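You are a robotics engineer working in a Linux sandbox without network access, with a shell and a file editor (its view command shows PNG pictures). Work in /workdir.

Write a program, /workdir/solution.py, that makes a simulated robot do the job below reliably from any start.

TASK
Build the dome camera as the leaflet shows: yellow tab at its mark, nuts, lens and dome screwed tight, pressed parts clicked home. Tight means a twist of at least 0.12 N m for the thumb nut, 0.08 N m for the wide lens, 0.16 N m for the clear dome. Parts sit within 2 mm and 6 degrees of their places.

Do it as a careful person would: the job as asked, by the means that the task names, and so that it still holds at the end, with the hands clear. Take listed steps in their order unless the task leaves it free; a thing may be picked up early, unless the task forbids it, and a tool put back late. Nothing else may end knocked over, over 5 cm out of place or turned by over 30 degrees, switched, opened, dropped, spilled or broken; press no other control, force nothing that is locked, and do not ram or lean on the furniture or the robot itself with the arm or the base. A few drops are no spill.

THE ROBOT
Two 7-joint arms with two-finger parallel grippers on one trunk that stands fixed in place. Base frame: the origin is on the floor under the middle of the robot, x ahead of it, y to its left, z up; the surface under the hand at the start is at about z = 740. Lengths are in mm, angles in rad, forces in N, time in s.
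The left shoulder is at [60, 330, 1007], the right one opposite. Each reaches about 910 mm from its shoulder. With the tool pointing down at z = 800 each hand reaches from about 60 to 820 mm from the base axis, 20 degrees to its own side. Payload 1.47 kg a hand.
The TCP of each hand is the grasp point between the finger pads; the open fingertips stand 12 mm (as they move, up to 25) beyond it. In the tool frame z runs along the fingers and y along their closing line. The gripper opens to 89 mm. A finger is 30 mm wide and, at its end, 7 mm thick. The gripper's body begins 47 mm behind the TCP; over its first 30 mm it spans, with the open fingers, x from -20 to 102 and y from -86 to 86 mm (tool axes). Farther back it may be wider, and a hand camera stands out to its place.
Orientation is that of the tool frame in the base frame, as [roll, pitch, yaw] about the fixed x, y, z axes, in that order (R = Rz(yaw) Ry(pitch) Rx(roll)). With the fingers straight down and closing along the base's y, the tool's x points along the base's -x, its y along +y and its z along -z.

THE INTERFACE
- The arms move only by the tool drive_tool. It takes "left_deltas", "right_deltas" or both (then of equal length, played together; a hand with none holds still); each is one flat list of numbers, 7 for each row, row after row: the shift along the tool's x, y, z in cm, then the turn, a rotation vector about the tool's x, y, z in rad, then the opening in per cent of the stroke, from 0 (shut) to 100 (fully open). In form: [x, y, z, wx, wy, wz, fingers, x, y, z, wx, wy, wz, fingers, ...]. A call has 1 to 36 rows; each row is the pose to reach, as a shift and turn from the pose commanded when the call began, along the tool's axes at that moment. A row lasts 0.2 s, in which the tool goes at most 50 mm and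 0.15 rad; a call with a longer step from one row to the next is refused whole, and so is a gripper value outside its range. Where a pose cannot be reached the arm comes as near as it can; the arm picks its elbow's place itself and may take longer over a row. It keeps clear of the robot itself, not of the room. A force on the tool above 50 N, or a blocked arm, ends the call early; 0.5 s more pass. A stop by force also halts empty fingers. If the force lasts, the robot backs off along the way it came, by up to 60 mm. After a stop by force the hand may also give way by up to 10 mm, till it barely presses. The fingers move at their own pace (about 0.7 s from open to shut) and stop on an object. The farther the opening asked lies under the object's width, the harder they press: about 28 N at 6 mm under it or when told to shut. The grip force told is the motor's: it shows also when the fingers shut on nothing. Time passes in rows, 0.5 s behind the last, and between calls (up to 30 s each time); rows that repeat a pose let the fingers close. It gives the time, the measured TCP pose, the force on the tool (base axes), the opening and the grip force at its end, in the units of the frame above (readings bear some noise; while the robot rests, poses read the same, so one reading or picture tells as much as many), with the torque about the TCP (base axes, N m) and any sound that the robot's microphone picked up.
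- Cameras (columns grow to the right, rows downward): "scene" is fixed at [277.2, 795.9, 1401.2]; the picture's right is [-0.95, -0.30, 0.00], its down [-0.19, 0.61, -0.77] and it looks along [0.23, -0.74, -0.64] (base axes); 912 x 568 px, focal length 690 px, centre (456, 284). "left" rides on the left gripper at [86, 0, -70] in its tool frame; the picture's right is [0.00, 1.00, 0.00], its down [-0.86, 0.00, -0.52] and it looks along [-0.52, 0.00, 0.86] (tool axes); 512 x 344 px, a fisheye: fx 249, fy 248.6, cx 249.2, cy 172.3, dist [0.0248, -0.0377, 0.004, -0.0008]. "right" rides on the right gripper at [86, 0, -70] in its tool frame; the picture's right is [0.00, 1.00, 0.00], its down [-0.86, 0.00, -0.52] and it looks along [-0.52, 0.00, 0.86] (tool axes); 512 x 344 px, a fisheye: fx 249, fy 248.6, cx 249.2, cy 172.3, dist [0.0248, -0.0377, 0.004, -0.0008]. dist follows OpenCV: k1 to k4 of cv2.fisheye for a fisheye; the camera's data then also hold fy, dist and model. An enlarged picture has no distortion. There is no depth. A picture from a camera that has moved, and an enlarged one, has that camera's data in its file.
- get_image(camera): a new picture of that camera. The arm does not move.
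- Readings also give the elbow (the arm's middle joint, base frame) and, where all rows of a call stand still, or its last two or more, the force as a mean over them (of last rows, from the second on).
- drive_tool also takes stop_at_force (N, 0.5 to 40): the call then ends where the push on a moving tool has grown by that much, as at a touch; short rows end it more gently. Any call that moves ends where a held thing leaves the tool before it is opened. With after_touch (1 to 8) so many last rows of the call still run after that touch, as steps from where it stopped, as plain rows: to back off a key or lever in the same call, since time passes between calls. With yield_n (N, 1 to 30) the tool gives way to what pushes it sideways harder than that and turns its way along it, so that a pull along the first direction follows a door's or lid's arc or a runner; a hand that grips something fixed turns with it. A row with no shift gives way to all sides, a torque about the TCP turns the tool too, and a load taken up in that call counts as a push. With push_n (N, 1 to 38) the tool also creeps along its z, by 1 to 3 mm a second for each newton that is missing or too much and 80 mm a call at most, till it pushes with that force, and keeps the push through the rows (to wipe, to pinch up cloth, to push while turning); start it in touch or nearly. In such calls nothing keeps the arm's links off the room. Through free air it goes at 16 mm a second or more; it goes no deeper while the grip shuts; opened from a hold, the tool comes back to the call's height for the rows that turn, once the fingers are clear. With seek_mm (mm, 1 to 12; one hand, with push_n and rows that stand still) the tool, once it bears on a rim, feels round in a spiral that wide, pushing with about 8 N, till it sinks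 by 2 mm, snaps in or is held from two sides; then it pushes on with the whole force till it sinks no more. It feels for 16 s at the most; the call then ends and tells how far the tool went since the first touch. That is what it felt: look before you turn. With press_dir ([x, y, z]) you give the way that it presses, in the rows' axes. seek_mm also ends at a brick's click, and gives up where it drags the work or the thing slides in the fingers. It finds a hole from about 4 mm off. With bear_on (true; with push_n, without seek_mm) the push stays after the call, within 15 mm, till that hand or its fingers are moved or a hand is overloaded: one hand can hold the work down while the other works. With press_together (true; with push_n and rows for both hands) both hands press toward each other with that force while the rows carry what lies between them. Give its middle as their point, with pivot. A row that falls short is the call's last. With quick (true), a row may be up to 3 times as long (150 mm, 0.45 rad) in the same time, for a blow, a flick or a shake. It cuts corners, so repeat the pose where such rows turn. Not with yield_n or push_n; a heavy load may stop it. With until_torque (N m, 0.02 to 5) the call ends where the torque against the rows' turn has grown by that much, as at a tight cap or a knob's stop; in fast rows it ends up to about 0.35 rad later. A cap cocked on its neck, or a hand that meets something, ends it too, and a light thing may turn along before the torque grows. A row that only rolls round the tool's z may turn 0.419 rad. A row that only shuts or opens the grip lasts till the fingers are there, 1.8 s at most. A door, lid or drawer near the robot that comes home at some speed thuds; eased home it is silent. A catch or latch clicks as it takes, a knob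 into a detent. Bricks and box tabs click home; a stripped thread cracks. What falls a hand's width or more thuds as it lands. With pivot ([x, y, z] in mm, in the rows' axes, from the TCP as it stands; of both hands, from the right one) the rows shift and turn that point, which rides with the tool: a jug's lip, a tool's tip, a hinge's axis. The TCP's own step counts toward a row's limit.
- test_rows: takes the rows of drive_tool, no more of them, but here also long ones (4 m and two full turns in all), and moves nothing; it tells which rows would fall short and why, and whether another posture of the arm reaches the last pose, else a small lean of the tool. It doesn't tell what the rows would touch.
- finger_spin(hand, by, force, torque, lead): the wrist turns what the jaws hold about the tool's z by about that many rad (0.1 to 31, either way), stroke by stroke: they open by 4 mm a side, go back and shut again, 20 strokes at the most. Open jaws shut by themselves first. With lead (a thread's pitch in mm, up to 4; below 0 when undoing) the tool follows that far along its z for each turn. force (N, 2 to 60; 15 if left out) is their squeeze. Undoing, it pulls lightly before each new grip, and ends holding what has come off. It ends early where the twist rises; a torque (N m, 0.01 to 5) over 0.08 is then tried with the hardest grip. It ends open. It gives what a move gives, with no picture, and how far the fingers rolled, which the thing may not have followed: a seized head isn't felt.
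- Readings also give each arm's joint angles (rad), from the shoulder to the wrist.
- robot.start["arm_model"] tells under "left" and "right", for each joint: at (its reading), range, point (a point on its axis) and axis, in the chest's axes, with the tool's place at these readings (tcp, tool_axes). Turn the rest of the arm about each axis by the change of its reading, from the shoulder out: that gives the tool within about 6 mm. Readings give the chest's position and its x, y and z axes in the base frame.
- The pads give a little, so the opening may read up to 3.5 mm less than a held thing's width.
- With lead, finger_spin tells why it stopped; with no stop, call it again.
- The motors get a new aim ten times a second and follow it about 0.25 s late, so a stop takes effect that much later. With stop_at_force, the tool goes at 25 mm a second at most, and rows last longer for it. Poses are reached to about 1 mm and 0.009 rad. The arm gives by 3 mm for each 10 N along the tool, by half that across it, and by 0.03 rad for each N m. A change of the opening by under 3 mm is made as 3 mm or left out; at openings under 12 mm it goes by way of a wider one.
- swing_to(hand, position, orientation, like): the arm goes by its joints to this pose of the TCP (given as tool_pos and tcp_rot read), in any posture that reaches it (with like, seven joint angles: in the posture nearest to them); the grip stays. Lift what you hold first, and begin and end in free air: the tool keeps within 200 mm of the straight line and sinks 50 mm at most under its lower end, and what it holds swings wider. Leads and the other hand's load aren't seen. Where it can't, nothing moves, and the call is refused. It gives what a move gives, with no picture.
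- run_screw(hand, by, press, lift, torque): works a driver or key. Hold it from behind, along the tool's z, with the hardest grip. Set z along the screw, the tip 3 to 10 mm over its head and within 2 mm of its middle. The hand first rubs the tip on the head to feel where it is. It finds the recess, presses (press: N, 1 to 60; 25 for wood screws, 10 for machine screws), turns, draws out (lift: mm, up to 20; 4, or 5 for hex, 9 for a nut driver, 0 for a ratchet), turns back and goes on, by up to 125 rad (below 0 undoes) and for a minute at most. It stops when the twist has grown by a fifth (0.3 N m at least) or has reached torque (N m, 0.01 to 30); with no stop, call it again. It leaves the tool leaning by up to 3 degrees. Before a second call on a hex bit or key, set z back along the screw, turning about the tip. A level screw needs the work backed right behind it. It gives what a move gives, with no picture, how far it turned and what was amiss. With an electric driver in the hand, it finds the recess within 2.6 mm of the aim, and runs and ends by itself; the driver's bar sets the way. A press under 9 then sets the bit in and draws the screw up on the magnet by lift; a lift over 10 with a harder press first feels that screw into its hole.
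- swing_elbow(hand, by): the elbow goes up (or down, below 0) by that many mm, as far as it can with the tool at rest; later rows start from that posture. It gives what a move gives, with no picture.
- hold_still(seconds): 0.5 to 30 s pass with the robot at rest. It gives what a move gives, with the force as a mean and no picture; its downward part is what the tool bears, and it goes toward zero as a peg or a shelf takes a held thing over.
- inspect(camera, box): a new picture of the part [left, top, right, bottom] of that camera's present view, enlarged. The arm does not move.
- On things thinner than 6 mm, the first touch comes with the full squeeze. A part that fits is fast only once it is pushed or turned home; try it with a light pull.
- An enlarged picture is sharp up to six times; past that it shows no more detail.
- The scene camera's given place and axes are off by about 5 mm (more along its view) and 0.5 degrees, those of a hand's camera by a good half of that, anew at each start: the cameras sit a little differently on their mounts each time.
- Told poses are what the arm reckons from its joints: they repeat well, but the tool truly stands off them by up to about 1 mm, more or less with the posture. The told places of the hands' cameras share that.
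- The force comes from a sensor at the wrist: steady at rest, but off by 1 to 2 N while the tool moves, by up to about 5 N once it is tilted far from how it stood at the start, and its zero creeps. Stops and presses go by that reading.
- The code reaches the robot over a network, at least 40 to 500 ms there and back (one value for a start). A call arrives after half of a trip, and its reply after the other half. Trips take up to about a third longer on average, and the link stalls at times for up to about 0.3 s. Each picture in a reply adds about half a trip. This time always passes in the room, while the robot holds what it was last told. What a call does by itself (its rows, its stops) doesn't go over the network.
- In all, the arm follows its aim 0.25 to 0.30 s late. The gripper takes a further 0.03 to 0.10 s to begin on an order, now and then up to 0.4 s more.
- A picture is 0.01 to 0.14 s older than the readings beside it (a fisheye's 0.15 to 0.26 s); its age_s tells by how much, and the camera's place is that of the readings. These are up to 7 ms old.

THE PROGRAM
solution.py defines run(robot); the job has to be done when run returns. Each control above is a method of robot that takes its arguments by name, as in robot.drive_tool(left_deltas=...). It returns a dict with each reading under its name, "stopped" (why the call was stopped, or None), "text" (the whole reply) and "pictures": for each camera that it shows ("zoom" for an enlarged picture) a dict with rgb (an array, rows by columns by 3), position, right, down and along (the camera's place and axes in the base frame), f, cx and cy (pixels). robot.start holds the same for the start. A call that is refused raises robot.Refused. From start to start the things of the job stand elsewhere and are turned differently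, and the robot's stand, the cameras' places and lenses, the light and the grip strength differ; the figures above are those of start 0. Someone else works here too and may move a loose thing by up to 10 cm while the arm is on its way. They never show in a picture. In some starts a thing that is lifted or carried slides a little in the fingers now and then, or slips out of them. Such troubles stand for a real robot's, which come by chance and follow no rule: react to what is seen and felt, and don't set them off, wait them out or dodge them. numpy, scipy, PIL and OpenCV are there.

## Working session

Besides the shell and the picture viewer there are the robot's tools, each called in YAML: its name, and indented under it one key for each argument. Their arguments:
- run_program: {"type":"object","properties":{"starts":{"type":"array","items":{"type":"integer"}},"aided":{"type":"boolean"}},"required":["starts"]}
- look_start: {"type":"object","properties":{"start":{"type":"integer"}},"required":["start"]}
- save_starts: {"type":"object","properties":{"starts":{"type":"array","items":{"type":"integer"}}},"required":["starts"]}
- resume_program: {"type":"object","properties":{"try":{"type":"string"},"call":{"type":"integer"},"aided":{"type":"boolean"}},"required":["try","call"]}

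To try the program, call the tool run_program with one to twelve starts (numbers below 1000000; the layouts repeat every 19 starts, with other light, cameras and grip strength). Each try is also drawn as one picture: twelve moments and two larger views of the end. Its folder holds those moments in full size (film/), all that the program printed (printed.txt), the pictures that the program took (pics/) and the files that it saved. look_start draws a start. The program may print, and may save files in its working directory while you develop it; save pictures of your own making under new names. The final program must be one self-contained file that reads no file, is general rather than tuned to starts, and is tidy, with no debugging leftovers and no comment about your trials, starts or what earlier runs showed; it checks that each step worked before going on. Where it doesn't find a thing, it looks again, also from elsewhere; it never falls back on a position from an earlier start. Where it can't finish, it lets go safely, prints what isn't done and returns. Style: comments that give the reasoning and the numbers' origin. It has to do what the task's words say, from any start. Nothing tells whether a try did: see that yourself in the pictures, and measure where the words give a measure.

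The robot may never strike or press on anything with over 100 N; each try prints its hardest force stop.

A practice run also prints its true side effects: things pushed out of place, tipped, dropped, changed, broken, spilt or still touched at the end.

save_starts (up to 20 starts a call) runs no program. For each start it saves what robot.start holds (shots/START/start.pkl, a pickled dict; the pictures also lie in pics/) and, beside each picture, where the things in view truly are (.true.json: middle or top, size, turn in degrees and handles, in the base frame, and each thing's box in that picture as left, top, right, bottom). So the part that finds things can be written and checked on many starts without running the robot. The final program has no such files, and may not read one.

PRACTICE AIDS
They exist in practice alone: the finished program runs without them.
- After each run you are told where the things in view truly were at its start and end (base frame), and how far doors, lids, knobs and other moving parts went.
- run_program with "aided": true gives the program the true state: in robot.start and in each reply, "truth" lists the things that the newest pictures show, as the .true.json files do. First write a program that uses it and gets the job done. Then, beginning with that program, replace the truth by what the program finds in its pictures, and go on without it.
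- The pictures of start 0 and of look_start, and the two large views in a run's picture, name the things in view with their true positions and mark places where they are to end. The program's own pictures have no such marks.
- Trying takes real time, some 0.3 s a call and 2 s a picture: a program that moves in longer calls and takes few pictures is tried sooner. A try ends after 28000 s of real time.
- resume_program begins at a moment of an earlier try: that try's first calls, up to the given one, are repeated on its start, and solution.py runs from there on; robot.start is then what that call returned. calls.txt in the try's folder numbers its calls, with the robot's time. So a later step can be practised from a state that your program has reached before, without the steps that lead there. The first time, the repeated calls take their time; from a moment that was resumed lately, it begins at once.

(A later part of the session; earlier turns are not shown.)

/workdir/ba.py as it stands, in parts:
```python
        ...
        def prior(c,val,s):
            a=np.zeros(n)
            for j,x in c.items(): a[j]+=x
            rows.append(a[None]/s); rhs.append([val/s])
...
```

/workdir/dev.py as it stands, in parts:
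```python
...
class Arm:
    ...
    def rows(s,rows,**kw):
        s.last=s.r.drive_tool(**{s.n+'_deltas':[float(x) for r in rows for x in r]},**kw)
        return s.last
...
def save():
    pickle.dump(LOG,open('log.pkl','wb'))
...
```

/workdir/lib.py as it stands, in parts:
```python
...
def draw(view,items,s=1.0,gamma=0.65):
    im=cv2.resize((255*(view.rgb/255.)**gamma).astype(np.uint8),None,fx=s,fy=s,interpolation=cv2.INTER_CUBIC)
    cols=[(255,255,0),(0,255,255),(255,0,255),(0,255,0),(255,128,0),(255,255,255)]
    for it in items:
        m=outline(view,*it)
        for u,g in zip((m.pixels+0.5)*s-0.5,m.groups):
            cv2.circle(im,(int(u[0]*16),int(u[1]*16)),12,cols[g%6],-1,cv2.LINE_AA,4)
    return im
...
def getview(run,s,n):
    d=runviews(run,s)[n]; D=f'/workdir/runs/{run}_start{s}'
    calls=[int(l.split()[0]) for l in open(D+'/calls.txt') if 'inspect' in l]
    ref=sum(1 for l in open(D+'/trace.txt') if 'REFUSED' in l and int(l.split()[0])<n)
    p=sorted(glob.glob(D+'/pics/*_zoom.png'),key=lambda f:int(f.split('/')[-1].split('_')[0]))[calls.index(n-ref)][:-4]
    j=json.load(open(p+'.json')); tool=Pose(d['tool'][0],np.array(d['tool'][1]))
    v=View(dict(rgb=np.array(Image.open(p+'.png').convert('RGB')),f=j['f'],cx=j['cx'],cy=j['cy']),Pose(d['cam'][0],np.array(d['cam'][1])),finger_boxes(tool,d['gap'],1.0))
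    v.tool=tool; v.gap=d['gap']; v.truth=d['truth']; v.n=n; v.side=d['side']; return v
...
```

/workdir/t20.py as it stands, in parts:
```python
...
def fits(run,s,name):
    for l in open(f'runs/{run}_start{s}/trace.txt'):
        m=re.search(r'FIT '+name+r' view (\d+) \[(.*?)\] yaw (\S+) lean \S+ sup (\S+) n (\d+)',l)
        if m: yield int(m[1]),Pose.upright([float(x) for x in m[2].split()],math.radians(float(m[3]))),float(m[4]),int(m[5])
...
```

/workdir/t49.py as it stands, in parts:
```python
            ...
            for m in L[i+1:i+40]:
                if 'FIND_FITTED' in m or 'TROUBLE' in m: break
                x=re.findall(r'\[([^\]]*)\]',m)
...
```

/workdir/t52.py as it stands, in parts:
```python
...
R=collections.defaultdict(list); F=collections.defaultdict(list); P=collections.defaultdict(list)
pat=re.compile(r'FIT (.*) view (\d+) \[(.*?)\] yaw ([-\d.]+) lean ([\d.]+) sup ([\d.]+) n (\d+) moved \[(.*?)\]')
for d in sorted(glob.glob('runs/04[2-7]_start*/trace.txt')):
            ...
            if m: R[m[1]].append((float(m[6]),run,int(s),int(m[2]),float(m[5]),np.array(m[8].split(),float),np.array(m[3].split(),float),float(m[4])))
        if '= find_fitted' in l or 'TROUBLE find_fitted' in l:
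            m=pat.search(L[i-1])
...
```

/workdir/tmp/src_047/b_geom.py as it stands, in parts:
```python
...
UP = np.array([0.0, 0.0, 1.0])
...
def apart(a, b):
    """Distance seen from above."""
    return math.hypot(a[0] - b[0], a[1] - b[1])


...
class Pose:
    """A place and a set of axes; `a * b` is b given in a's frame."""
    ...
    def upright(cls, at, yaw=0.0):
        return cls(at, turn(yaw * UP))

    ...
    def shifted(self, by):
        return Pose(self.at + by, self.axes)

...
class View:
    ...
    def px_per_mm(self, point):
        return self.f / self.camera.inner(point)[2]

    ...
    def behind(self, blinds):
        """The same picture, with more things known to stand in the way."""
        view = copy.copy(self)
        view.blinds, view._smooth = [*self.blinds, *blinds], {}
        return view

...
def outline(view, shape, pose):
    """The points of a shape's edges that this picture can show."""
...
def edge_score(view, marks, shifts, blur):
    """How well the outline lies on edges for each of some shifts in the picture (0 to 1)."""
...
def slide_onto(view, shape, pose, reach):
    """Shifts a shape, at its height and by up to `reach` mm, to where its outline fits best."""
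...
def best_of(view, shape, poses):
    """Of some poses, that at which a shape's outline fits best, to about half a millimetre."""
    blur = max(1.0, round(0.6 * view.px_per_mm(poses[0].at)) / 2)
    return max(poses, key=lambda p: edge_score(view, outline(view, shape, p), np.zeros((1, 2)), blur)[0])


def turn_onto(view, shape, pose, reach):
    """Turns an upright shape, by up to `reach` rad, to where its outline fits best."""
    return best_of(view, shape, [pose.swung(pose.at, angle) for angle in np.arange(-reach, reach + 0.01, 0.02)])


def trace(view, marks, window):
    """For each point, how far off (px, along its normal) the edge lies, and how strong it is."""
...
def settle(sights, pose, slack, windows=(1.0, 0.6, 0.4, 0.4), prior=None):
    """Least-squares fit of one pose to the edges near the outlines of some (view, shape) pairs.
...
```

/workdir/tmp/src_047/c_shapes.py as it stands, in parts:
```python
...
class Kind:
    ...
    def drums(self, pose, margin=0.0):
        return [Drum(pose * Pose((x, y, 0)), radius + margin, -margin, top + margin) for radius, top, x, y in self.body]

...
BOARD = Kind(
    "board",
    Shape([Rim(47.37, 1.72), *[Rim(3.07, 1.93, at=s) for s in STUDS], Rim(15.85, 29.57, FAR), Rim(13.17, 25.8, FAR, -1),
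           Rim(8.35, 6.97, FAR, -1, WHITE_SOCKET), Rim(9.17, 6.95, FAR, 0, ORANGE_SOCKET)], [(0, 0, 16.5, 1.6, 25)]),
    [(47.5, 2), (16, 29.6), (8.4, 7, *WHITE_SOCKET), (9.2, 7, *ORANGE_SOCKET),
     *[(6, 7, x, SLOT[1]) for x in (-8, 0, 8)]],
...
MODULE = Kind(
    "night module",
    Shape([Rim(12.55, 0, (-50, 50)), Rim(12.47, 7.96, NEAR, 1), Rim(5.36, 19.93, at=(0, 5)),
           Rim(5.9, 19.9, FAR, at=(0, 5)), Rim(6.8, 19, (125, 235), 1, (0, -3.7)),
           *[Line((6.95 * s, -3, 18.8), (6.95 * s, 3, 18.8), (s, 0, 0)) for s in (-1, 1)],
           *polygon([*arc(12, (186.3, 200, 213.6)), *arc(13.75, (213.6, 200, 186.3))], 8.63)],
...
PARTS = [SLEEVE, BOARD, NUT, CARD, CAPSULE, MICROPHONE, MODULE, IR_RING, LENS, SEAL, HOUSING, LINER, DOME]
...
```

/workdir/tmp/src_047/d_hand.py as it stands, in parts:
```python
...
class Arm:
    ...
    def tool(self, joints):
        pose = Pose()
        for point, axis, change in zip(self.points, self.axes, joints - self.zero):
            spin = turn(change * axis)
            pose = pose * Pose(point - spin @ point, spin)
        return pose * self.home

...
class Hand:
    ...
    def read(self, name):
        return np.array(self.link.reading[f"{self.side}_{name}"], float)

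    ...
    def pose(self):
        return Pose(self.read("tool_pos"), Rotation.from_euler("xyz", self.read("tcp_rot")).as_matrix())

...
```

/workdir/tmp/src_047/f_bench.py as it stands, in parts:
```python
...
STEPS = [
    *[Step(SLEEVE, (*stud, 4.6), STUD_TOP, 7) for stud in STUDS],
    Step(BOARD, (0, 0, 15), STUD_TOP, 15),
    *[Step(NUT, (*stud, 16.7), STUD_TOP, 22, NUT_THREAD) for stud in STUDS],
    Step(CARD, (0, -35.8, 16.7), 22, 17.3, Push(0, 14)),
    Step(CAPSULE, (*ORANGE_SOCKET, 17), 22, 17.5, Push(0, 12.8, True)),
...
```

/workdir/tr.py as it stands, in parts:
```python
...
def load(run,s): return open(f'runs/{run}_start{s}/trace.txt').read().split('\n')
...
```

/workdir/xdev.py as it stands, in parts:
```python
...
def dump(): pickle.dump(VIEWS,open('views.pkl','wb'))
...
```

View /workdir/tmp/a.png

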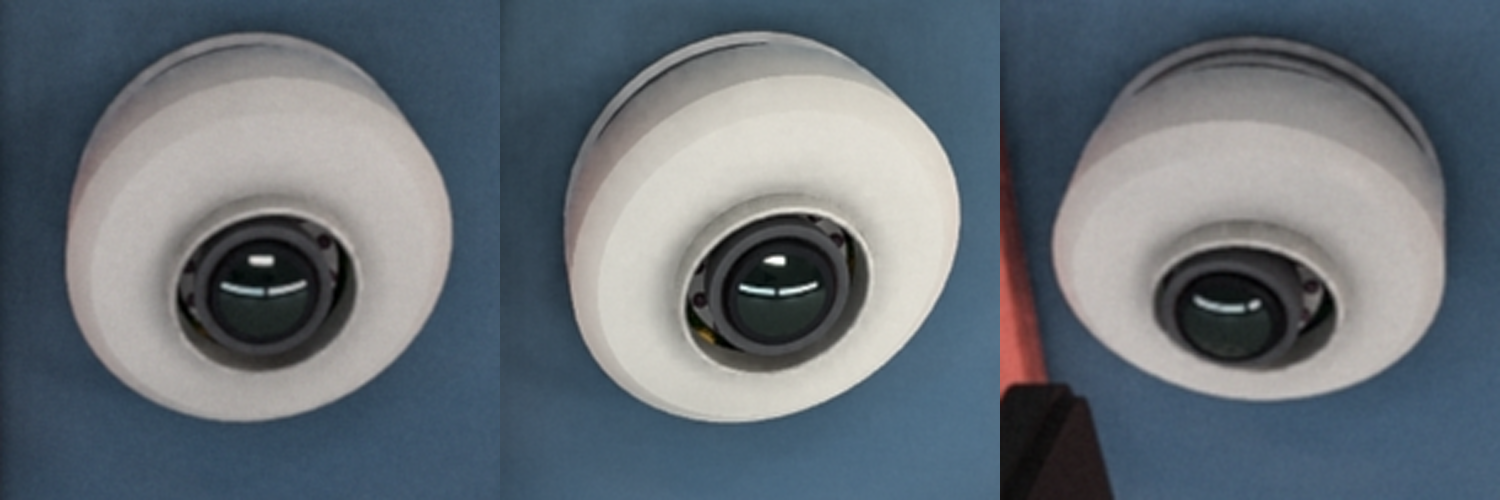

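```bash
cd /workdir && cat > t54.py <<'EOF'
from lib import *
import sys,time
R,F=pickle.load(open('tmp/fits.pkl','rb'))
K={k.name:k for k in PARTS}
out={}
for name,v in R.items():
    kind=K[name]; rows=[]
    for sup,run,s,n,lean,moved,at,yaw in v:
        if run not in('046','047') and sup>np.median([x[0] for x in v])-0.12: continue
        if name in('thumb nut','spacer sleeve') and sup>0.9 and n>200 and n<400: continue
        view=getview(run,s,n); prior=Pose.upright(at-moved,math.radians(yaw))
        slack=(1,1,0.4,0.02,0.02,0.04 if kind is BOARD else 1e-3)
        res=[]
        for dz in (0,2,4,6):
            p=prior.shifted(-dz*UP)
            f=settle([(view,kind.shape)],slide_onto(view,kind.shape,p,2.5),(1,1,1 if dz else 0.4,*slack[3:]),prior=p)
            res.append((f.support,f.pose.at-prior.at))
        rows.append((run,s,n,res))
    out[name]=rows
    print(name,len(rows))
    rows.sort(key=lambda r:r[3][0][0]-max(x[0] for x in r[3][1:]))
    for run,s,n,res in rows[:4]: print('  ',run,s,n,' | '.join('%.2f %s'%(a,b.round(1)) for a,b in res))
pickle.dump(out,open('tmp/zscan.pkl','wb'))
EOF
time python3 t54.py | sed 's/  */ /g'
```

```text
spacer sleeve 70
 046 71 79 0.84 [ 0.2 -0.1 -0.2] | 0.84 [-0.2 0.1 -0.7] | 0.89 [-0.6 0.3 -1.3] | 0.68 [-1.9 1.1 -3.4]
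 046 74 71 0.89 [ 0. -0.2 -0.1] | 0.91 [-0. 0.3 -0.7] | 0.93 [-0.1 0.9 -1.3] | 0.23 [ 0.1 0.5 -5.4]
 046 71 117 0.84 [-0.4 -0.2 -0.1] | 0.88 [ 0. 0. -0.7] | 0.70 [ 0.8 0.4 -1.9] | 0.74 [ 2. 1.1 -3.8]
 047 87 108 0.73 [ 0.4 -0.2 -0.1] | 0.77 [-0.1 -0. -0.8] | 0.76 [-0.7 0.3 -1.7] | 0.59 [-2. -0.5 -4.7]
board 23
 047 88 233 0.82 [-0.1 0.1 -0.4] | 0.85 [-0.1 0.1 -0.5] | 0.55 [-1. -0.7 -1.7] | 0.46 [-3. -2.4 -5.5]
 047 87 127 0.85 [ 0.1 -0.4 -0.5] | 0.88 [ 0.1 -0.3 -0.5] | 0.55 [-1.7 1.4 -2.7] | 0.60 [ 0.3 1.4 -4.7]
 046 72 233 0.84 [-0. -0.1 -0.4] | 0.86 [-0. 0.1 -0.5] | 0.52 [-1.7 1.9 -2.9] | 0.44 [ 0.4 2. -4.6]
 046 76 182 0.88 [ 0. 0.2 -0.4] | 0.89 [-0. 0.3 -0.5] | 0.43 [-1.9 1.7 -4.5] | 0.46 [-1.8 1.7 -4.7]
thumb nut 42
 047 90 585 0.91 [ 0.2 0.2 -0.4] | 0.99 [-0.6 -0.7 -1.3] | 0.99 [-0.9 -1. -1.7] | 0.47 [-0.2 -0.7 -5. ]
 047 88 560 0.92 [ 0.1 0.2 -0.4] | 0.98 [-0.3 -0.9 -1.4] | 0.99 [-0.4 -1.3 -1.8] | 0.48 [ 0.4 -0.8 -5.2]
 046 79 411 0.92 [-0. -0. -0.2] | 0.97 [-0.3 -0.8 -1. ] | 0.98 [-0.5 -1.3 -1.4] | 0.43 [ 0.1 -0.8 -5.1]
 047 84 571 0.93 [ 0. -0.1 -0.1] | 0.99 [-0.2 -0.9 -0.8] | 0.98 [-0.4 -1.5 -1.4] | 0.31 [ 0.3 -1.1 -4.9]
radio card 24
 043 60 586 0.63 [ 0.1 -0. 0.1] | 0.75 [-0.6 0.1 -0.8] | 0.25 [ 0.4 -0. -4.4] | 0.30 [-0.5 0.1 -5.4]
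 046 71 693 0.82 [ 0.3 -0.8 0. ] | 0.78 [-0.4 0. -1. ] | 0.90 [-1.5 0.1 -2.2] | 0.55 [ 1.3 -0.1 -7. ]
 046 69 624 0.63 [ 0.2 -0. 0.1] | 0.63 [-0.6 0. -0.7] | 0.68 [-1.6 0. -1.8] | 0.27 [-0.7 2.4 -5.4]
 047 88 702 0.73 [ 0.8 0. -0. ] | 0.72 [-0.2 -0. -1.2] | 0.77 [-1.2 -0. -2.3] | 0.47 [-1.4 -0. -4.6]
drying capsule 24
 046 76 668 0.47 [-0.4 0.3 -0.3] | 0.87 [-0.7 1.6 -1.8] | 0.86 [-0.8 1.8 -2.1] | 0.18 [-1.7 0.9 -4.5]
 047 80 803 0.50 [-0.3 -0. -0.4] | 0.89 [ 0.4 -1.5 -2.3] | 0.86 [ 0.5 -1.7 -2.7] | 0.29 [ 2.1 -0.8 -5. ]
 047 86 879 0.59 [ 0. 0. -0.3] | 0.91 [-0.5 1.5 -1.8] | 0.83 [-0.6 1.7 -2.2] | 0.40 [-2.3 0.9 -4.7]
 047 89 786 0.69 [ 0.1 0.1 -0.4] | 1.00 [ 1.4 0.2 -1.8] | 1.00 [ 1.7 0.3 -2.1] | 0.25 [ 2.3 -1.3 -4.1]
microphone 23
 046 75 664 0.99 [-0. -0.1 -0.1] | 1.00 [ 0.2 0.1 -0.4] | 0.95 [ 0.3 0.3 -0.8] | 0.26 [-0.6 0.9 -5.7]
 046 74 720 0.99 [-0.1 0.3 -0.1] | 0.99 [-0.1 0.6 -0.4] | 0.94 [-0.1 1.1 -0.8] | 0.27 [-0.7 -1.3 -7.4]
 046 69 683 1.00 [-0.1 -0.2 -0.2] | 1.00 [ 0. 0. -0.4] | 1.00 [ 0.1 0.2 -0.7] | 0.37 [-2.2 -1.1 -8. ]
 046 72 753 1.00 [-0.1 -0.1 -0.1] | 1.00 [-0. 0.1 -0.3] | 0.86 [ 0.3 0.5 -1. ] | 0.19 [-0.7 0.6 -5.9]
night module 24
 046 71 789 0.55 [ 0. 0.1 -0.3] | 0.63 [-0.9 0.3 -1.8] | 0.76 [-1.6 0.3 -2.3] | 0.55 [-2.1 -1.5 -4.6]
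 046 68 738 0.48 [-0.1 0.1 -0.4] | 0.62 [-0.9 0.4 -1.7] | 0.69 [-2. 0.2 -2.4] | 0.32 [-2.2 -0.6 -5.3]
 047 87 761 0.47 [ 0.1 -0. -0.4] | 0.65 [-0.8 0.6 -1.7] | 0.68 [-1.6 0.5 -2.3] | 0.66 [-2. 1.1 -3.4]
 047 90 1627 0.56 [ 0.5 -0.4 -0.3] | 0.62 [-1.7 -0.2 -2.4] | 0.67 [-1.8 0.1 -2.4] | 0.71 [-2.8 -0.6 -3.7]
infrared ring 22
 046 78 909 0.62 [-0.2 -0.7 -0.5] | 0.79 [-0.5 0.8 -2.1] | 0.79 [-0.6 1. -2.4] | 0.78 [-0.7 1.2 -2.6]
 047 84 873 0.68 [-0.2 -0.3 -0.3] | 0.75 [-0.6 -0.8 -0.9] | 0.78 [-0.8 -0.9 -1.1] | 0.68 [-1.6 -1.4 -2.8]
 047 82 941 0.66 [ 0.2 -0.2 -0. ] | 0.68 [-0.9 -0.1 -1.8] | 0.71 [-1.4 -0. -2.3] | 0.75 [-1.7 -0.1 -2.7]
 046 70 802 0.75 [ 0. 0. -0.5] | 0.82 [ 0.7 -0.1 -1.1] | 0.82 [ 0.9 -0.1 -1.3] | 0.74 [ 1.7 -0.2 -3.1]
wide lens 22
 047 81 815 0.97 [ 0.2 -0.1 -0.3] | 0.98 [-0. -0. -0.5] | 0.99 [-0.1 0. -0.6] | 0.60 [-2.1 0.4 -4.4]
 046 74 830 0.99 [ 0. -0. -0.3] | 0.99 [-0.2 0. -0.6] | 1.00 [-0.4 0.1 -0.7] | 0.53 [-2. 0.5 -3.8]
 047 84 907 0.99 [ 0.3 -0.1 -0. ] | 1.00 [ 0.2 -0.1 -0.2] | 0.99 [ 0.1 -0.1 -0.3] | 0.62 [-1.9 0.6 -4.2]
 046 79 812 0.97 [-0. -0.1 -0.6] | 0.98 [-0.3 0. -0.9] | 0.98 [-0.4 0.1 -1. ] | 0.58 [-2.3 0.9 -4.9]
light seal 22
 046 73 1048 0.83 [-1.7 0.2 0.1] | 0.82 [-1.6 0.5 -0.9] | 0.54 [-1.6 -0.9 -4.6] | 0.53 [-1.6 -0.5 -6.2]
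 046 69 857 0.85 [-1.1 0.6 0.1] | 0.83 [-1.2 0.4 -0.9] | 0.48 [-0.2 1.5 -4.3] | 0.54 [-0.6 1.2 -6.3]
 047 81 896 0.89 [-0.4 0.8 0. ] | 0.85 [-0.1 0.7 -1.1] | 0.63 [ 0.4 0.7 -3.2] | 0.52 [-1.2 0.7 -6.4]
 047 88 939 0.95 [-0.5 -0.8 0. ] | 0.89 [-0.1 -0.8 -1.3] | 0.70 [ 0.3 -0.8 -3.2] | 0.65 [-1.3 -0.7 -6.7]
housing 23
 047 84 1018 0.56 [-0.6 -1.2 -0.6] | 0.98 [ 0.1 -0.1 -3.4] | 0.98 [ 0.1 -0.1 -3.5] | 0.98 [ 0.1 -0.1 -3.5]
 043 60 1634 0.53 [ 0.4 -0.2 -0.1] | 0.78 [-0.7 0.8 -3.6] | 0.77 [-0.7 0.8 -3.9] | 0.74 [-0.6 0.8 -4.2]
 046 78 1051 0.88 [ 0.3 0.6 -0.2] | 0.90 [ 0.3 0.6 -0.2] | 0.94 [ 0.3 0.6 -0.5] | 0.45 [-0. -0.3 -5.3]
 046 68 911 0.89 [ 0.2 -0.2 -0.3] | 0.94 [ 0.2 -0.2 -0.4] | 0.88 [ 0.3 -0. -1. ] | 0.82 [ 0.3 0.1 -1.5]
dome liner 21
 046 75 928 0.68 [ 0.1 0. -0.2] | 0.82 [-1.9 -1.5 -1.9] | 0.60 [-2.7 -1.9 -4. ] | 0.65 [-2.7 -2. -4.2]
 046 78 1088 0.67 [-0. -0.1 -0.4] | 0.77 [ 0.2 2.7 -2.4] | 0.80 [ 0.2 2.9 -2.6] | 0.62 [ 0.2 4. -5. ]
 047 80 1347 0.67 [ 1.6 -0. -0.2] | 0.80 [-2.5 0.1 -3.2] | 0.60 [-3.2 0.2 -4.7] | 0.61 [-3.3 0.2 -4.8]
 047 82 1134 0.60 [ 0.1 -0.5 0.4] | 0.71 [-1.1 2.2 -1.7] | 0.57 [-0.8 3.3 -3.9] | 0.66 [-0.9 3.5 -4. ]
clear dome 21
 047 82 1166 0.94 [ 0.2 -0.2 -0.3] | 0.97 [ 0.1 -0.1 -0.5] | 0.71 [-0.3 0.1 -1.9] | 0.50 [-0.9 0.4 -3.9]
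 046 76 997 0.87 [-0.1 0.1 -0.3] | 0.88 [-0.3 0.1 -0.5] | 0.69 [-0.7 0. -1.9] | 0.53 [-1.4 0.2 -4.1]
 046 69 979 0.90 [ 0. 0.3 -0.5] | 0.91 [-0. 0.2 -0.6] | 0.68 [-0.1 -0.2 -1.9] | 0.51 [-0.1 -1. -4.1]
 046 79 994 0.90 [-0.2 0.1 -0.5] | 0.91 [-0.4 0.1 -0.7] | 0.66 [-0.8 0.2 -2.1] | 0.52 [-1.2 0.4 -3.7]
real	1m18.260s
user	1m16.959s
sys	0m5.243s
```

```bash
cd /workdir && grep -l "has slid" runs/*/printed.txt | head; cat > t55.py <<'EOF'
from lib import *
import sys,time,re
pat=re.compile(r'FIT (.*) view (\d+) \[(.*?)\] yaw ([-\d.]+) lean ([\d.]+) sup ([\d.]+)')
def check(view,step,work,fitted):
    kind=step.kind; seat=work*Pose(step.seat)
    view=view.behind([d for o in fitted if o is not step for d in o.kind.drums(work*Pose(o.seat),-0.5)])
    pose=best_of(view,kind.shape,[seat.shifted(z*UP) for z in np.arange(-1,step.rest-step.seat[2]+3,0.4)])
    if kind is MODULE: pose=turn_onto(view,kind.shape,pose,0.6)
    fit=settle([(view,kind.shape)],pose,(0.5,0.5,1,0.01,0.01,0.1 if kind.marks else 1e-3))
    blur=max(1.0,round(0.6*view.px_per_mm(seat.at))/2)
    e=edge_score(view,outline(view,kind.shape,fit.pose),np.zeros((1,2)),blur)[0]
    return fit.support,e,apart(fit.pose.at,seat.at),fit.count
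rows=[]
for d in sorted(glob.glob('runs/04[67]_start*/trace.txt')):
    L=open(d).read().split('\n'); run,s=d.split('/')[1].split('_start'); s=int(s)
    if run=='046' and s%2: continue
    for i,l in enumerate(L):
        if 'FIND_FITTED' in l: 
            m=re.search(r'FIND_FITTED \w+ (.*)@\[(.*?)\]',l); seat=np.array(m[2].split(),float)
            k=[j for j,st in enumerate(STEPS) if st.kind.name==m[1] and np.allclose(st.seat,seat,atol=0.06)][0]
        if '= find_fitted' in l or 'TROUBLE find_fitted' in l:
            a,b=pat.search(L[i-1]),pat.search(L[i-2])
            if not(a and b): continue
            work=Pose.upright(np.array(b[3].split(),float),math.radians(float(b[4])))
            absent=(run=='047' and s in(90,91) and k<3 and float(a[6])<0.6)
            if s==90 and k>2: continue
            v=getview(run,s,int(a[2]))
            rows.append((STEPS[k].kind.name,not absent,run,s,v.n,*check(v,STEPS[k],work,STEPS[:k+1])))
            if k+1<len(STEPS) and not absent:
                nxt=STEPS[k+1]; v2=v if not any(nxt.seat[:2]) and not any(STEPS[k].seat[:2]) and nxt.kind.radius<STEPS[k].kind.radius+12 else getview(run,s,int(b[2]))
                rows.append((nxt.kind.name,False,run,s,v2.n,*check(v2,nxt,work,STEPS[:k+1])))
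pickle.dump(rows,open('tmp/pres.pkl','wb'))
for k in PARTS:
    for p in (True,False):
        r=np.array([x[5:7] for x in rows if x[0]==k.name and x[1]==p])
        if len(r): print('%-15s'%k.name,'present' if p else 'absent ',len(r),'sup',np.percentile(r[:,0],(0,10,50,90,100)),'edge',np.percentile(r[:,1],(0,10,50,90,100)))
EOF
time python3 t55.py
```

```text
runs/038_start48/printed.txt
runs/038_start49/printed.txt
runs/043_start56/printed.txt
runs/043_start58/printed.txt
runs/043_start61/printed.txt
runs/043_start62/printed.txt
runs/043_start65/printed.txt
runs/046_start70/printed.txt
runs/046_start71/printed.txt
runs/046_start72/printed.txt
spacer sleeve   present 53 sup [0.48 0.81 0.83 0.88 0.91] edge [0.47 0.64 0.67 0.7  0.72]
spacer sleeve   absent  46 sup [0.19 0.22 0.34 0.46 0.67] edge [0.1  0.12 0.18 0.23 0.3 ]
board           present 16 sup [0.67 0.69 0.75 0.82 0.84] edge [0.61 0.62 0.65 0.69 0.7 ]
board           absent  16 sup [0.37 0.38 0.45 0.5  0.5 ] edge [0.26 0.31 0.37 0.44 0.45]
thumb nut       present 99 sup [0.4  0.81 0.9  0.95 0.97] edge [0.27 0.6  0.69 0.73 0.82]
thumb nut       absent  82 sup [0.   0.19 0.31 0.46 0.55] edge [0.   0.1  0.17 0.25 0.3 ]
radio card      present 31 sup [0.51 0.54 0.63 0.71 0.8 ] edge [0.49 0.56 0.59 0.63 0.64]
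radio card      absent  33 sup [0.21 0.3  0.4  0.55 0.7 ] edge [0.14 0.15 0.18 0.23 0.28]
drying capsule  present 32 sup [0.89 0.91 0.94 0.96 0.98] edge [0.79 0.8  0.82 0.83 0.84]
drying capsule  absent  31 sup [0.08 0.18 0.24 0.37 0.54] edge [0.08 0.09 0.11 0.17 0.29]
microphone      present 32 sup [0.46 0.6  0.98 1.   1.  ] edge [0.61 0.68 0.88 0.92 0.92]
microphone      absent  32 sup [0.08 0.23 0.35 0.41 0.48] edge [0.   0.09 0.46 0.5  0.54]
night module    present 32 sup [0.69 0.73 0.77 0.81 0.84] edge [0.52 0.56 0.64 0.67 0.68]
night module    absent  32 sup [0.22 0.29 0.38 0.45 0.49] edge [0.18 0.24 0.29 0.38 0.41]
infrared ring   present 32 sup [0.65 0.7  0.79 0.82 0.84] edge [0.65 0.68 0.7  0.73 0.74]
infrared ring   absent  32 sup [0.36 0.38 0.44 0.57 0.6 ] edge [0.25 0.26 0.29 0.3  0.31]
wide lens       present 32 sup [0.71 0.76 0.85 0.89 0.92] edge [0.47 0.53 0.56 0.61 0.63]
wide lens       absent  32 sup [0.28 0.32 0.38 0.44 0.49] edge [0.23 0.26 0.29 0.32 0.34]
light seal      present 32 sup [0.6  0.73 0.84 0.87 0.88] edge [0.56 0.58 0.63 0.67 0.69]
light seal      absent  32 sup [0.4  0.41 0.48 0.55 0.61] edge [0.39 0.39 0.42 0.45 0.46]
housing         present 30 sup [0.78 0.79 0.82 0.86 0.88] edge [0.71 0.72 0.74 0.84 0.85]
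housing         absent  32 sup [0.34 0.36 0.41 0.47 0.53] edge [0.26 0.27 0.3  0.33 0.34]
dome liner      present 30 sup [0.46 0.53 0.64 0.77 0.8 ] edge [0.52 0.55 0.61 0.71 0.75]
dome liner      absent  30 sup [0.13 0.16 0.28 0.42 0.49] edge [0.21 0.25 0.36 0.41 0.45]
clear dome      present 32 sup [0.73 0.76 0.8  0.83 0.85] edge [0.61 0.61 0.64 0.67 0.71]
clear dome      absent  30 sup [0.32 0.39 0.43 0.5  0.54] edge [0.38 0.39 0.42 0.46 0.49]
real	1m19.009s
user	1m14.023s
sys	0m4.252s
```

```bash
cd /workdir && grep -H "has slid" runs/04*/printed.txt | cut -c6-; grep -B3 "TROUBLE find_load.*slid" runs/04*/trace.txt | grep FIT | sed 's/  */ /g' | cut -c6-190; cat > t56.py <<'EOF'
from lib import *
R,F=pickle.load(open('tmp/fits.pkl','rb')); K={k.name:k for k in PARTS}
ims=[]
for name,idx in (('thumb nut',(0,1,2)),('spacer sleeve',(7,)),('microphone',(0,)),('dome liner',(1,))):
    for i in idx:
        sup,run,s,n,ok,at,yaw=F[name][i]; v=getview(run,s,n)
        im=draw(v,[(K[name].shape,Pose.upright(at,math.radians(yaw)))],1.0); ims.append(cv2.resize(im,(440,440))); print(name,run,s,n,sup)
Image.fromarray(np.concatenate([np.concatenate(ims[:3],1),np.concatenate(ims[3:],1)],0)).save('tmp/a.png')
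EOF
python3 t56.py
```

```text
043_start56/printed.txt:board: the board has slid in the fingers
043_start58/printed.txt:light seal: the light seal has slid in the fingers
043_start61/printed.txt:light seal: the light seal has slid in the fingers
043_start62/printed.txt:light seal: the light seal has slid in the fingers
043_start65/printed.txt:board: the board has slid in the fingers
046_start70/printed.txt:board: the board has slid in the fingers
046_start71/printed.txt:board: the board has slid in the fingers
046_start72/printed.txt:night module: the night module has slid in the fingers
046_start74/printed.txt:board: the board has slid in the fingers
047_start82/printed.txt:infrared ring: the infrared ring has slid in the fingers
043_start56/trace.txt- 154 320.6 FIT board view 154 [568.58 24.22 776.64] yaw -86.6 lean 0.018 sup 0.48 n 332 moved [-0.18 -3.42 -0.04] -1.1 true-fit [0.42 3.78 0.36] yaw -4.4
043_start58/trace.txt- 858 1723.7 FIT light seal view 858 [560.53 -56.08 820.5 ] yaw -99.6 lean 0.003 sup 0.85 n 80 moved [ 0.75 2.01 -0.04] -0.0 true-fit [-0.53 -1.92 -2.5 ] yaw 15.6
043_start61/trace.txt-1191 2506.4 FIT light seal view 1191 [ 576.33 -108.75 818.32] yaw -102.6 lean 0.006 sup 0.83 n 82 moved [-0.2 -2.23 0.05] 0.0 true-fit [-1.33 0.75 -0.32] yaw -15.4
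043_start62/trace.txt- 986 2134.7 FIT light seal view 986 [438.27 -80.7 818.91] yaw -98.9 lean 0.009 sup 0.84 n 83 moved [ 0.07 -2.01 0.06] -0.0 true-fit [ 0.73 -1.3 0.09] yaw 44.9
043_start65/trace.txt- 149 344.4 FIT board view 149 [526.92 62.49 775.09] yaw 150.5 lean 0.024 sup 0.47 n 350 moved [ 4.02 0.41 -1.06] 0.8 true-fit [-4.92 0.51 -5.09] yaw 0.5
046_start70/trace.txt- 131 316.1 FIT board view 131 [544.53 -20.66 776.55] yaw 101.9 lean 0.018 sup 0.38 n 334 moved [-0.05 -2.89 -0.61] 1.0 
046_start71/trace.txt- 141 296.3 FIT board view 141 [555.61 -1.03 776.69] yaw -90.1 lean 0.025 sup 0.45 n 287 moved [ 1.92 1.51 -0.34] -0.2 
046_start72/trace.txt- 787 1547.4 FIT night module view 787 [531.21 -50.3 795.73] yaw 84.9 lean 0.012 sup 0.46 n 177 moved [ 3.15 -0.34 -0.55] -0.0 
046_start74/trace.txt- 131 255.8 FIT board view 131 [560.29 12.6 776.38] yaw 82.3 lean 0.012 sup 0.30 n 342 moved [-3.34 0.59 -0.38] 0.6 
047_start82/trace.txt- 863 1758.3 FIT infrared ring view 863 [497.96 -99.79 812.55] yaw -129.3 lean 0.012 sup 0.60 n 191 moved [ 1.38 1.58 -0.55] -0.0 
thumb nut 046 75 439 0.31
thumb nut 047 89 701 0.35
thumb nut 043 67 558 0.36
spacer sleeve 046 76 76 0.46
microphone 046 76 709 0.48
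dome liner 047 81 984 0.46
```

View /workdir/tmp/a.png

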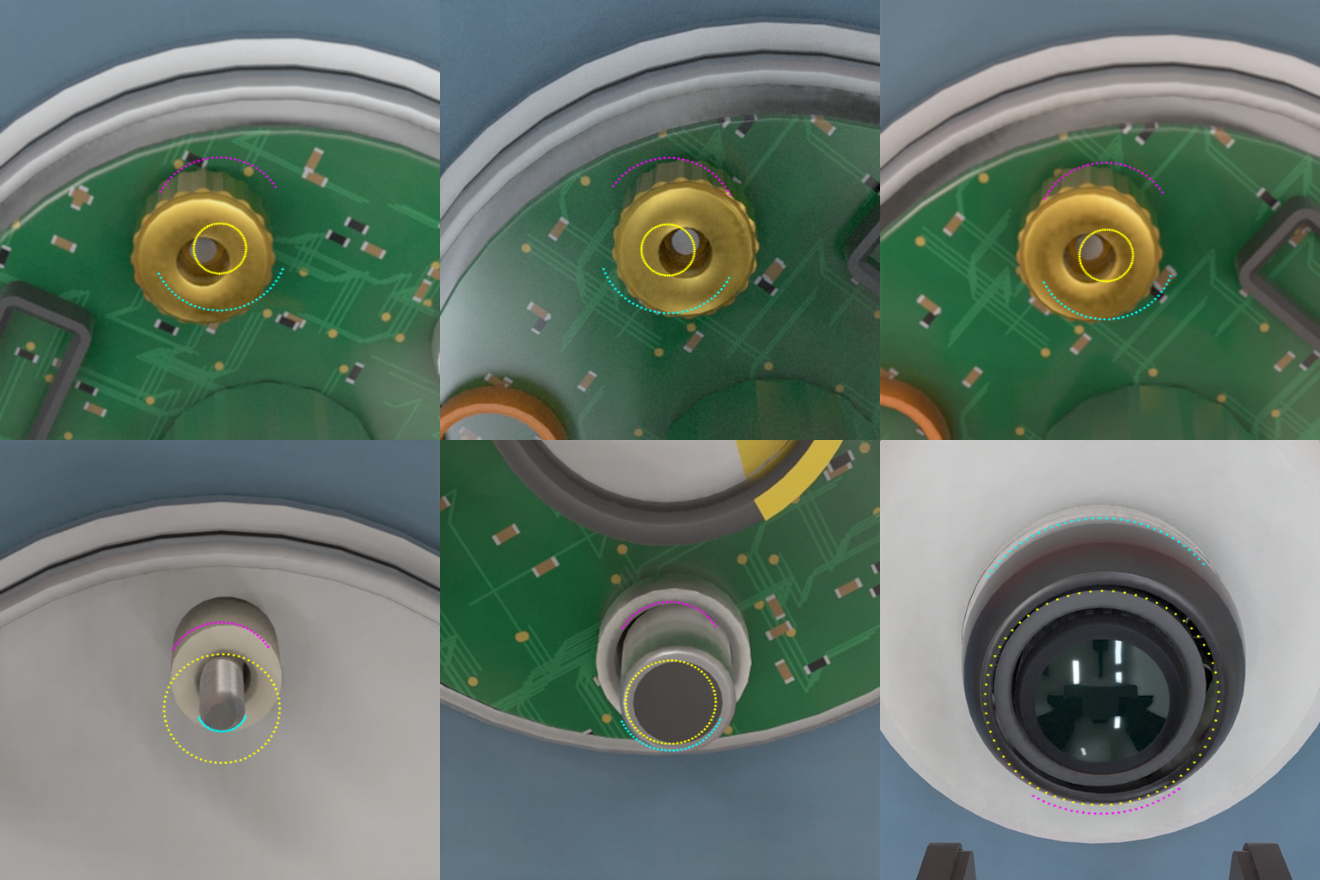

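```bash
cd /workdir && cat > t57.py <<'EOF'
from lib import *
import re
R,F=pickle.load(open('tmp/fits.pkl','rb')); K={k.name:k for k in PARTS}
pat=re.compile(r'FIT (.*) view (\d+) \[(.*?)\] yaw ([-\d.]+) lean ([\d.]+) sup ([\d.]+) n (\d+) moved \[(.*?)\] ([-\d.]+)')
cases=[]
for d in sorted(glob.glob('runs/04[3467]_start*/trace.txt')):
    L=open(d).read().split('\n'); run,s=d.split('/')[1].split('_start')
    for i,l in enumerate(L):
        sl='TROUBLE find_load' in l and 'slid' in l
        m=pat.search(L[i-1] if sl else L[i-2]) if sl or ' INSERT ' in l else None
        if m and (sl or run in('046','047') or float(m[6])<0.6) and not(m[1] in('thumb nut','spacer sleeve') and float(m[6])>0.9 and i%3):
            cases.append((m[1],sl,run,int(s),int(m[2]),Pose.upright(np.array(m[3].split(),float)-np.array(m[8].split(),float),math.radians(float(m[4])-float(m[9])))))
rows=[]
for name,sl,run,s,n,prior in cases:
    kind=K[name]; view=getview(run,s,n); spin=0.04 if kind is BOARD else 1e-3
    fit=settle([(view,kind.shape)],slide_onto(view,kind.shape,prior,2.5),(1,1,0.4,0.02,0.02,spin),prior=prior)
    low=best_of(view,kind.shape,[prior.shifted(-z*UP) for z in np.arange(2,7,0.4)])
    slid=settle([(view,kind.shape)],low,(0.3,0.3,1,0.02,0.02,spin))
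    rows.append((slid.support-fit.support,name,sl,run,s,n,fit.support,(fit.pose.at-prior.at)@view.tool.axes,slid.support,(slid.pose.at-prior.at)@view.tool.axes))
rows.sort(key=lambda r:-r[0]); print(len(rows))
for i,r in enumerate(rows):
    if i<22 or r[2]: print('%+.2f %s %s %s/%d/%d  %.2f %s | %.2f %s'%r)
EOF
time python3 t57.py | sed 's/  */ /g' &
cd /workdir && sed -e 's/    pose=best_of(view,kind.shape,\[seat.shifted(z\*UP) for z in np.arange(-1,step.rest-step.seat\[2\]+3,0.4)\])/    side=view.camera.axes[:,0]*(1,1,0); pose=best_of(view,kind.shape,[seat.shifted(z*UP+y*side) for z in np.arange(-2,step.rest-step.seat[2]+3,0.4) for y in np.arange(-2,2.1,0.5)])/' -e 's/pres.pkl/pres2.pkl/' t55.py > t58.py && python3 t58.py > tmp/t58.txt; wait; cat tmp/t58.txt
```

```text
329
+0.51 board True 043/65/149 0.40 [ 3.57 -1.06 0.89] | 0.91 [-0.18 -0. 5.79]
+0.48 board True 046/71/141 0.44 [ 2.27 -0.95 0.32] | 0.92 [0.08 0.12 6.23]
+0.43 board True 046/70/131 0.40 [2.57 0.15 0.57] | 0.83 [ 0.81 -0.37 6.72]
+0.42 housing False 047/84/1018 0.56 [0.45 1.31 0.58] | 0.98 [0.12 0.03 3.47]
+0.18 night module False 047/87/761 0.47 [ 0.11 -0.01 0.36] | 0.66 [-0.25 0.06 1.16]
+0.15 housing False 043/60/1634 0.53 [ 0.48 -0.06 0.06] | 0.68 [-0.63 -0.01 3.72]
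+0.15 night module False 043/63/721 0.56 [1.55 0.2 0.6 ] | 0.70 [-0.15 -0.04 2.39]
+0.12 night module False 043/65/777 0.41 [1.87 0.28 0.36] | 0.53 [-0.16 -0.03 2.4 ]
+0.11 night module True 046/72/787 0.47 [ 3.13 -0.01 0.58] | 0.58 [-0.15 0.07 3.75]
+0.10 drying capsule False 047/80/803 0.50 [ 0.07 -0.29 0.37] | 0.60 [-0.25 -0.01 1.12]
+0.10 drying capsule False 046/68/600 0.59 [-0.03 0.05 0.33] | 0.68 [-0.3 0.04 0.65]
+0.09 night module False 046/68/738 0.48 [-0.1 -0.09 0.36] | 0.57 [-0.19 0.14 0.99]
+0.09 infrared ring False 046/78/909 0.62 [0.48 0.53 0.55] | 0.71 [-0.36 -0.03 1.56]
+0.09 infrared ring True 047/82/863 0.62 [2.13 0.05 0.53] | 0.71 [-0.17 -0.01 2.69]
+0.08 night module False 046/71/789 0.55 [ 0.02 -0.08 0.34] | 0.63 [-0.25 0. 1.11]
+0.08 night module False 046/77/876 0.54 [-0.23 0. 0.56] | 0.62 [-0.37 0.09 1.28]
+0.06 board True 046/74/131 0.30 [2.86 1.78 0.4 ] | 0.36 [ 0.02 -0.19 6.7 ]
+0.05 infrared ring False 046/73/940 0.72 [ 0.36 -0.02 0.37] | 0.77 [-0.14 -0.02 0.82]
+0.05 board True 043/56/154 0.41 [ 3.19 0.17 -0.04] | 0.46 [-0.13 0.11 1.46]
+0.05 night module False 043/58/716 0.47 [0.52 0.06 0.68] | 0.52 [-0.14 0.01 1.81]
+0.05 drying capsule False 047/90/1559 0.56 [0.07 0.33 0.32] | 0.61 [-0.27 0.07 0.92]
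+0.04 housing False 046/73/1083 0.93 [ 0.17 -0.22 0.43] | 0.98 [ 0.16 -0.21 0.52]
-0.46 light seal True 043/62/986 0.82 [-1.37 0.37 -1.46] | 0.35 [-5.19 0.07 4.92]
-0.50 light seal True 043/61/1191 0.81 [-1.52 0.3 -1.59] | 0.30 [-3.97 0.07 4.12]
-0.52 light seal True 043/58/858 0.86 [1.45 0.4 1.52] | 0.34 [-4.66 0.07 4.81]
spacer sleeve   present 53 sup [0.78 0.81 0.83 0.88 0.9 ] edge [0.59 0.64 0.67 0.7  0.72]
spacer sleeve   absent  46 sup [0.18 0.23 0.38 0.5  0.64] edge [0.12 0.15 0.2  0.26 0.32]
board           present 16 sup [0.68 0.7  0.75 0.82 0.85] edge [0.61 0.63 0.65 0.69 0.7 ]
board           absent  16 sup [0.39 0.41 0.46 0.49 0.51] edge [0.32 0.33 0.4  0.46 0.48]
thumb nut       present 99 sup [0.74 0.83 0.9  0.95 0.99] edge [0.55 0.61 0.69 0.73 0.82]
thumb nut       absent  82 sup [0.   0.22 0.37 0.47 0.79] edge [0.1  0.14 0.2  0.29 0.82]
radio card      present 31 sup [0.48 0.54 0.63 0.7  0.8 ] edge [0.55 0.56 0.6  0.63 0.64]
radio card      absent  33 sup [0.32 0.39 0.63 0.75 0.76] edge [0.2  0.25 0.29 0.31 0.32]
drying capsule  present 32 sup [0.89 0.92 0.94 0.96 0.98] edge [0.79 0.8  0.82 0.83 0.84]
drying capsule  absent  31 sup [0.16 0.18 0.38 0.6  0.7 ] edge [0.06 0.14 0.2  0.24 0.26]
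microphone      present 32 sup [0.77 0.85 0.99 1.   1.  ] edge [0.75 0.78 0.88 0.92 0.92]
microphone      absent  32 sup [0.   0.33 0.41 0.45 0.52] edge [0.12 0.2  0.51 0.57 0.58]
night module    present 32 sup [0.7  0.73 0.77 0.81 0.84] edge [0.52 0.56 0.64 0.67 0.68]
night module    absent  32 sup [0.28 0.31 0.36 0.45 0.48] edge [0.24 0.25 0.33 0.39 0.43]
infrared ring   present 32 sup [0.68 0.72 0.78 0.82 0.85] edge [0.67 0.68 0.7  0.73 0.74]
infrared ring   absent  32 sup [0.34 0.36 0.44 0.54 0.6 ] edge [0.26 0.29 0.31 0.34 0.36]
wide lens       present 32 sup [0.72 0.75 0.85 0.89 0.92] edge [0.47 0.53 0.56 0.61 0.63]
wide lens       absent  32 sup [0.34 0.37 0.42 0.49 0.54] edge [0.29 0.31 0.35 0.41 0.42]
light seal      present 32 sup [0.56 0.77 0.83 0.87 0.88] edge [0.57 0.58 0.63 0.67 0.68]
light seal      absent  32 sup [0.4  0.42 0.5  0.57 0.6 ] edge [0.37 0.4  0.43 0.46 0.47]
housing         present 30 sup [0.78 0.78 0.82 0.86 0.88] edge [0.71 0.72 0.74 0.84 0.85]
housing         absent  32 sup [0.32 0.38 0.41 0.44 0.52] edge [0.26 0.27 0.3  0.33 0.35]
dome liner      present 30 sup [0.51 0.58 0.65 0.75 0.84] edge [0.53 0.55 0.61 0.71 0.74]
dome liner      absent  30 sup [0.1  0.16 0.34 0.47 0.53] edge [0.2  0.24 0.36 0.46 0.47]
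clear dome      present 32 sup [0.71 0.76 0.79 0.83 0.84] edge [0.61 0.61 0.64 0.67 0.7 ]
clear dome      absent  30 sup [0.3  0.41 0.46 0.51 0.54] edge [0.38 0.39 0.42 0.47 0.49]
real	0m32.530s
user	0m30.655s
sys	0m1.684s
```

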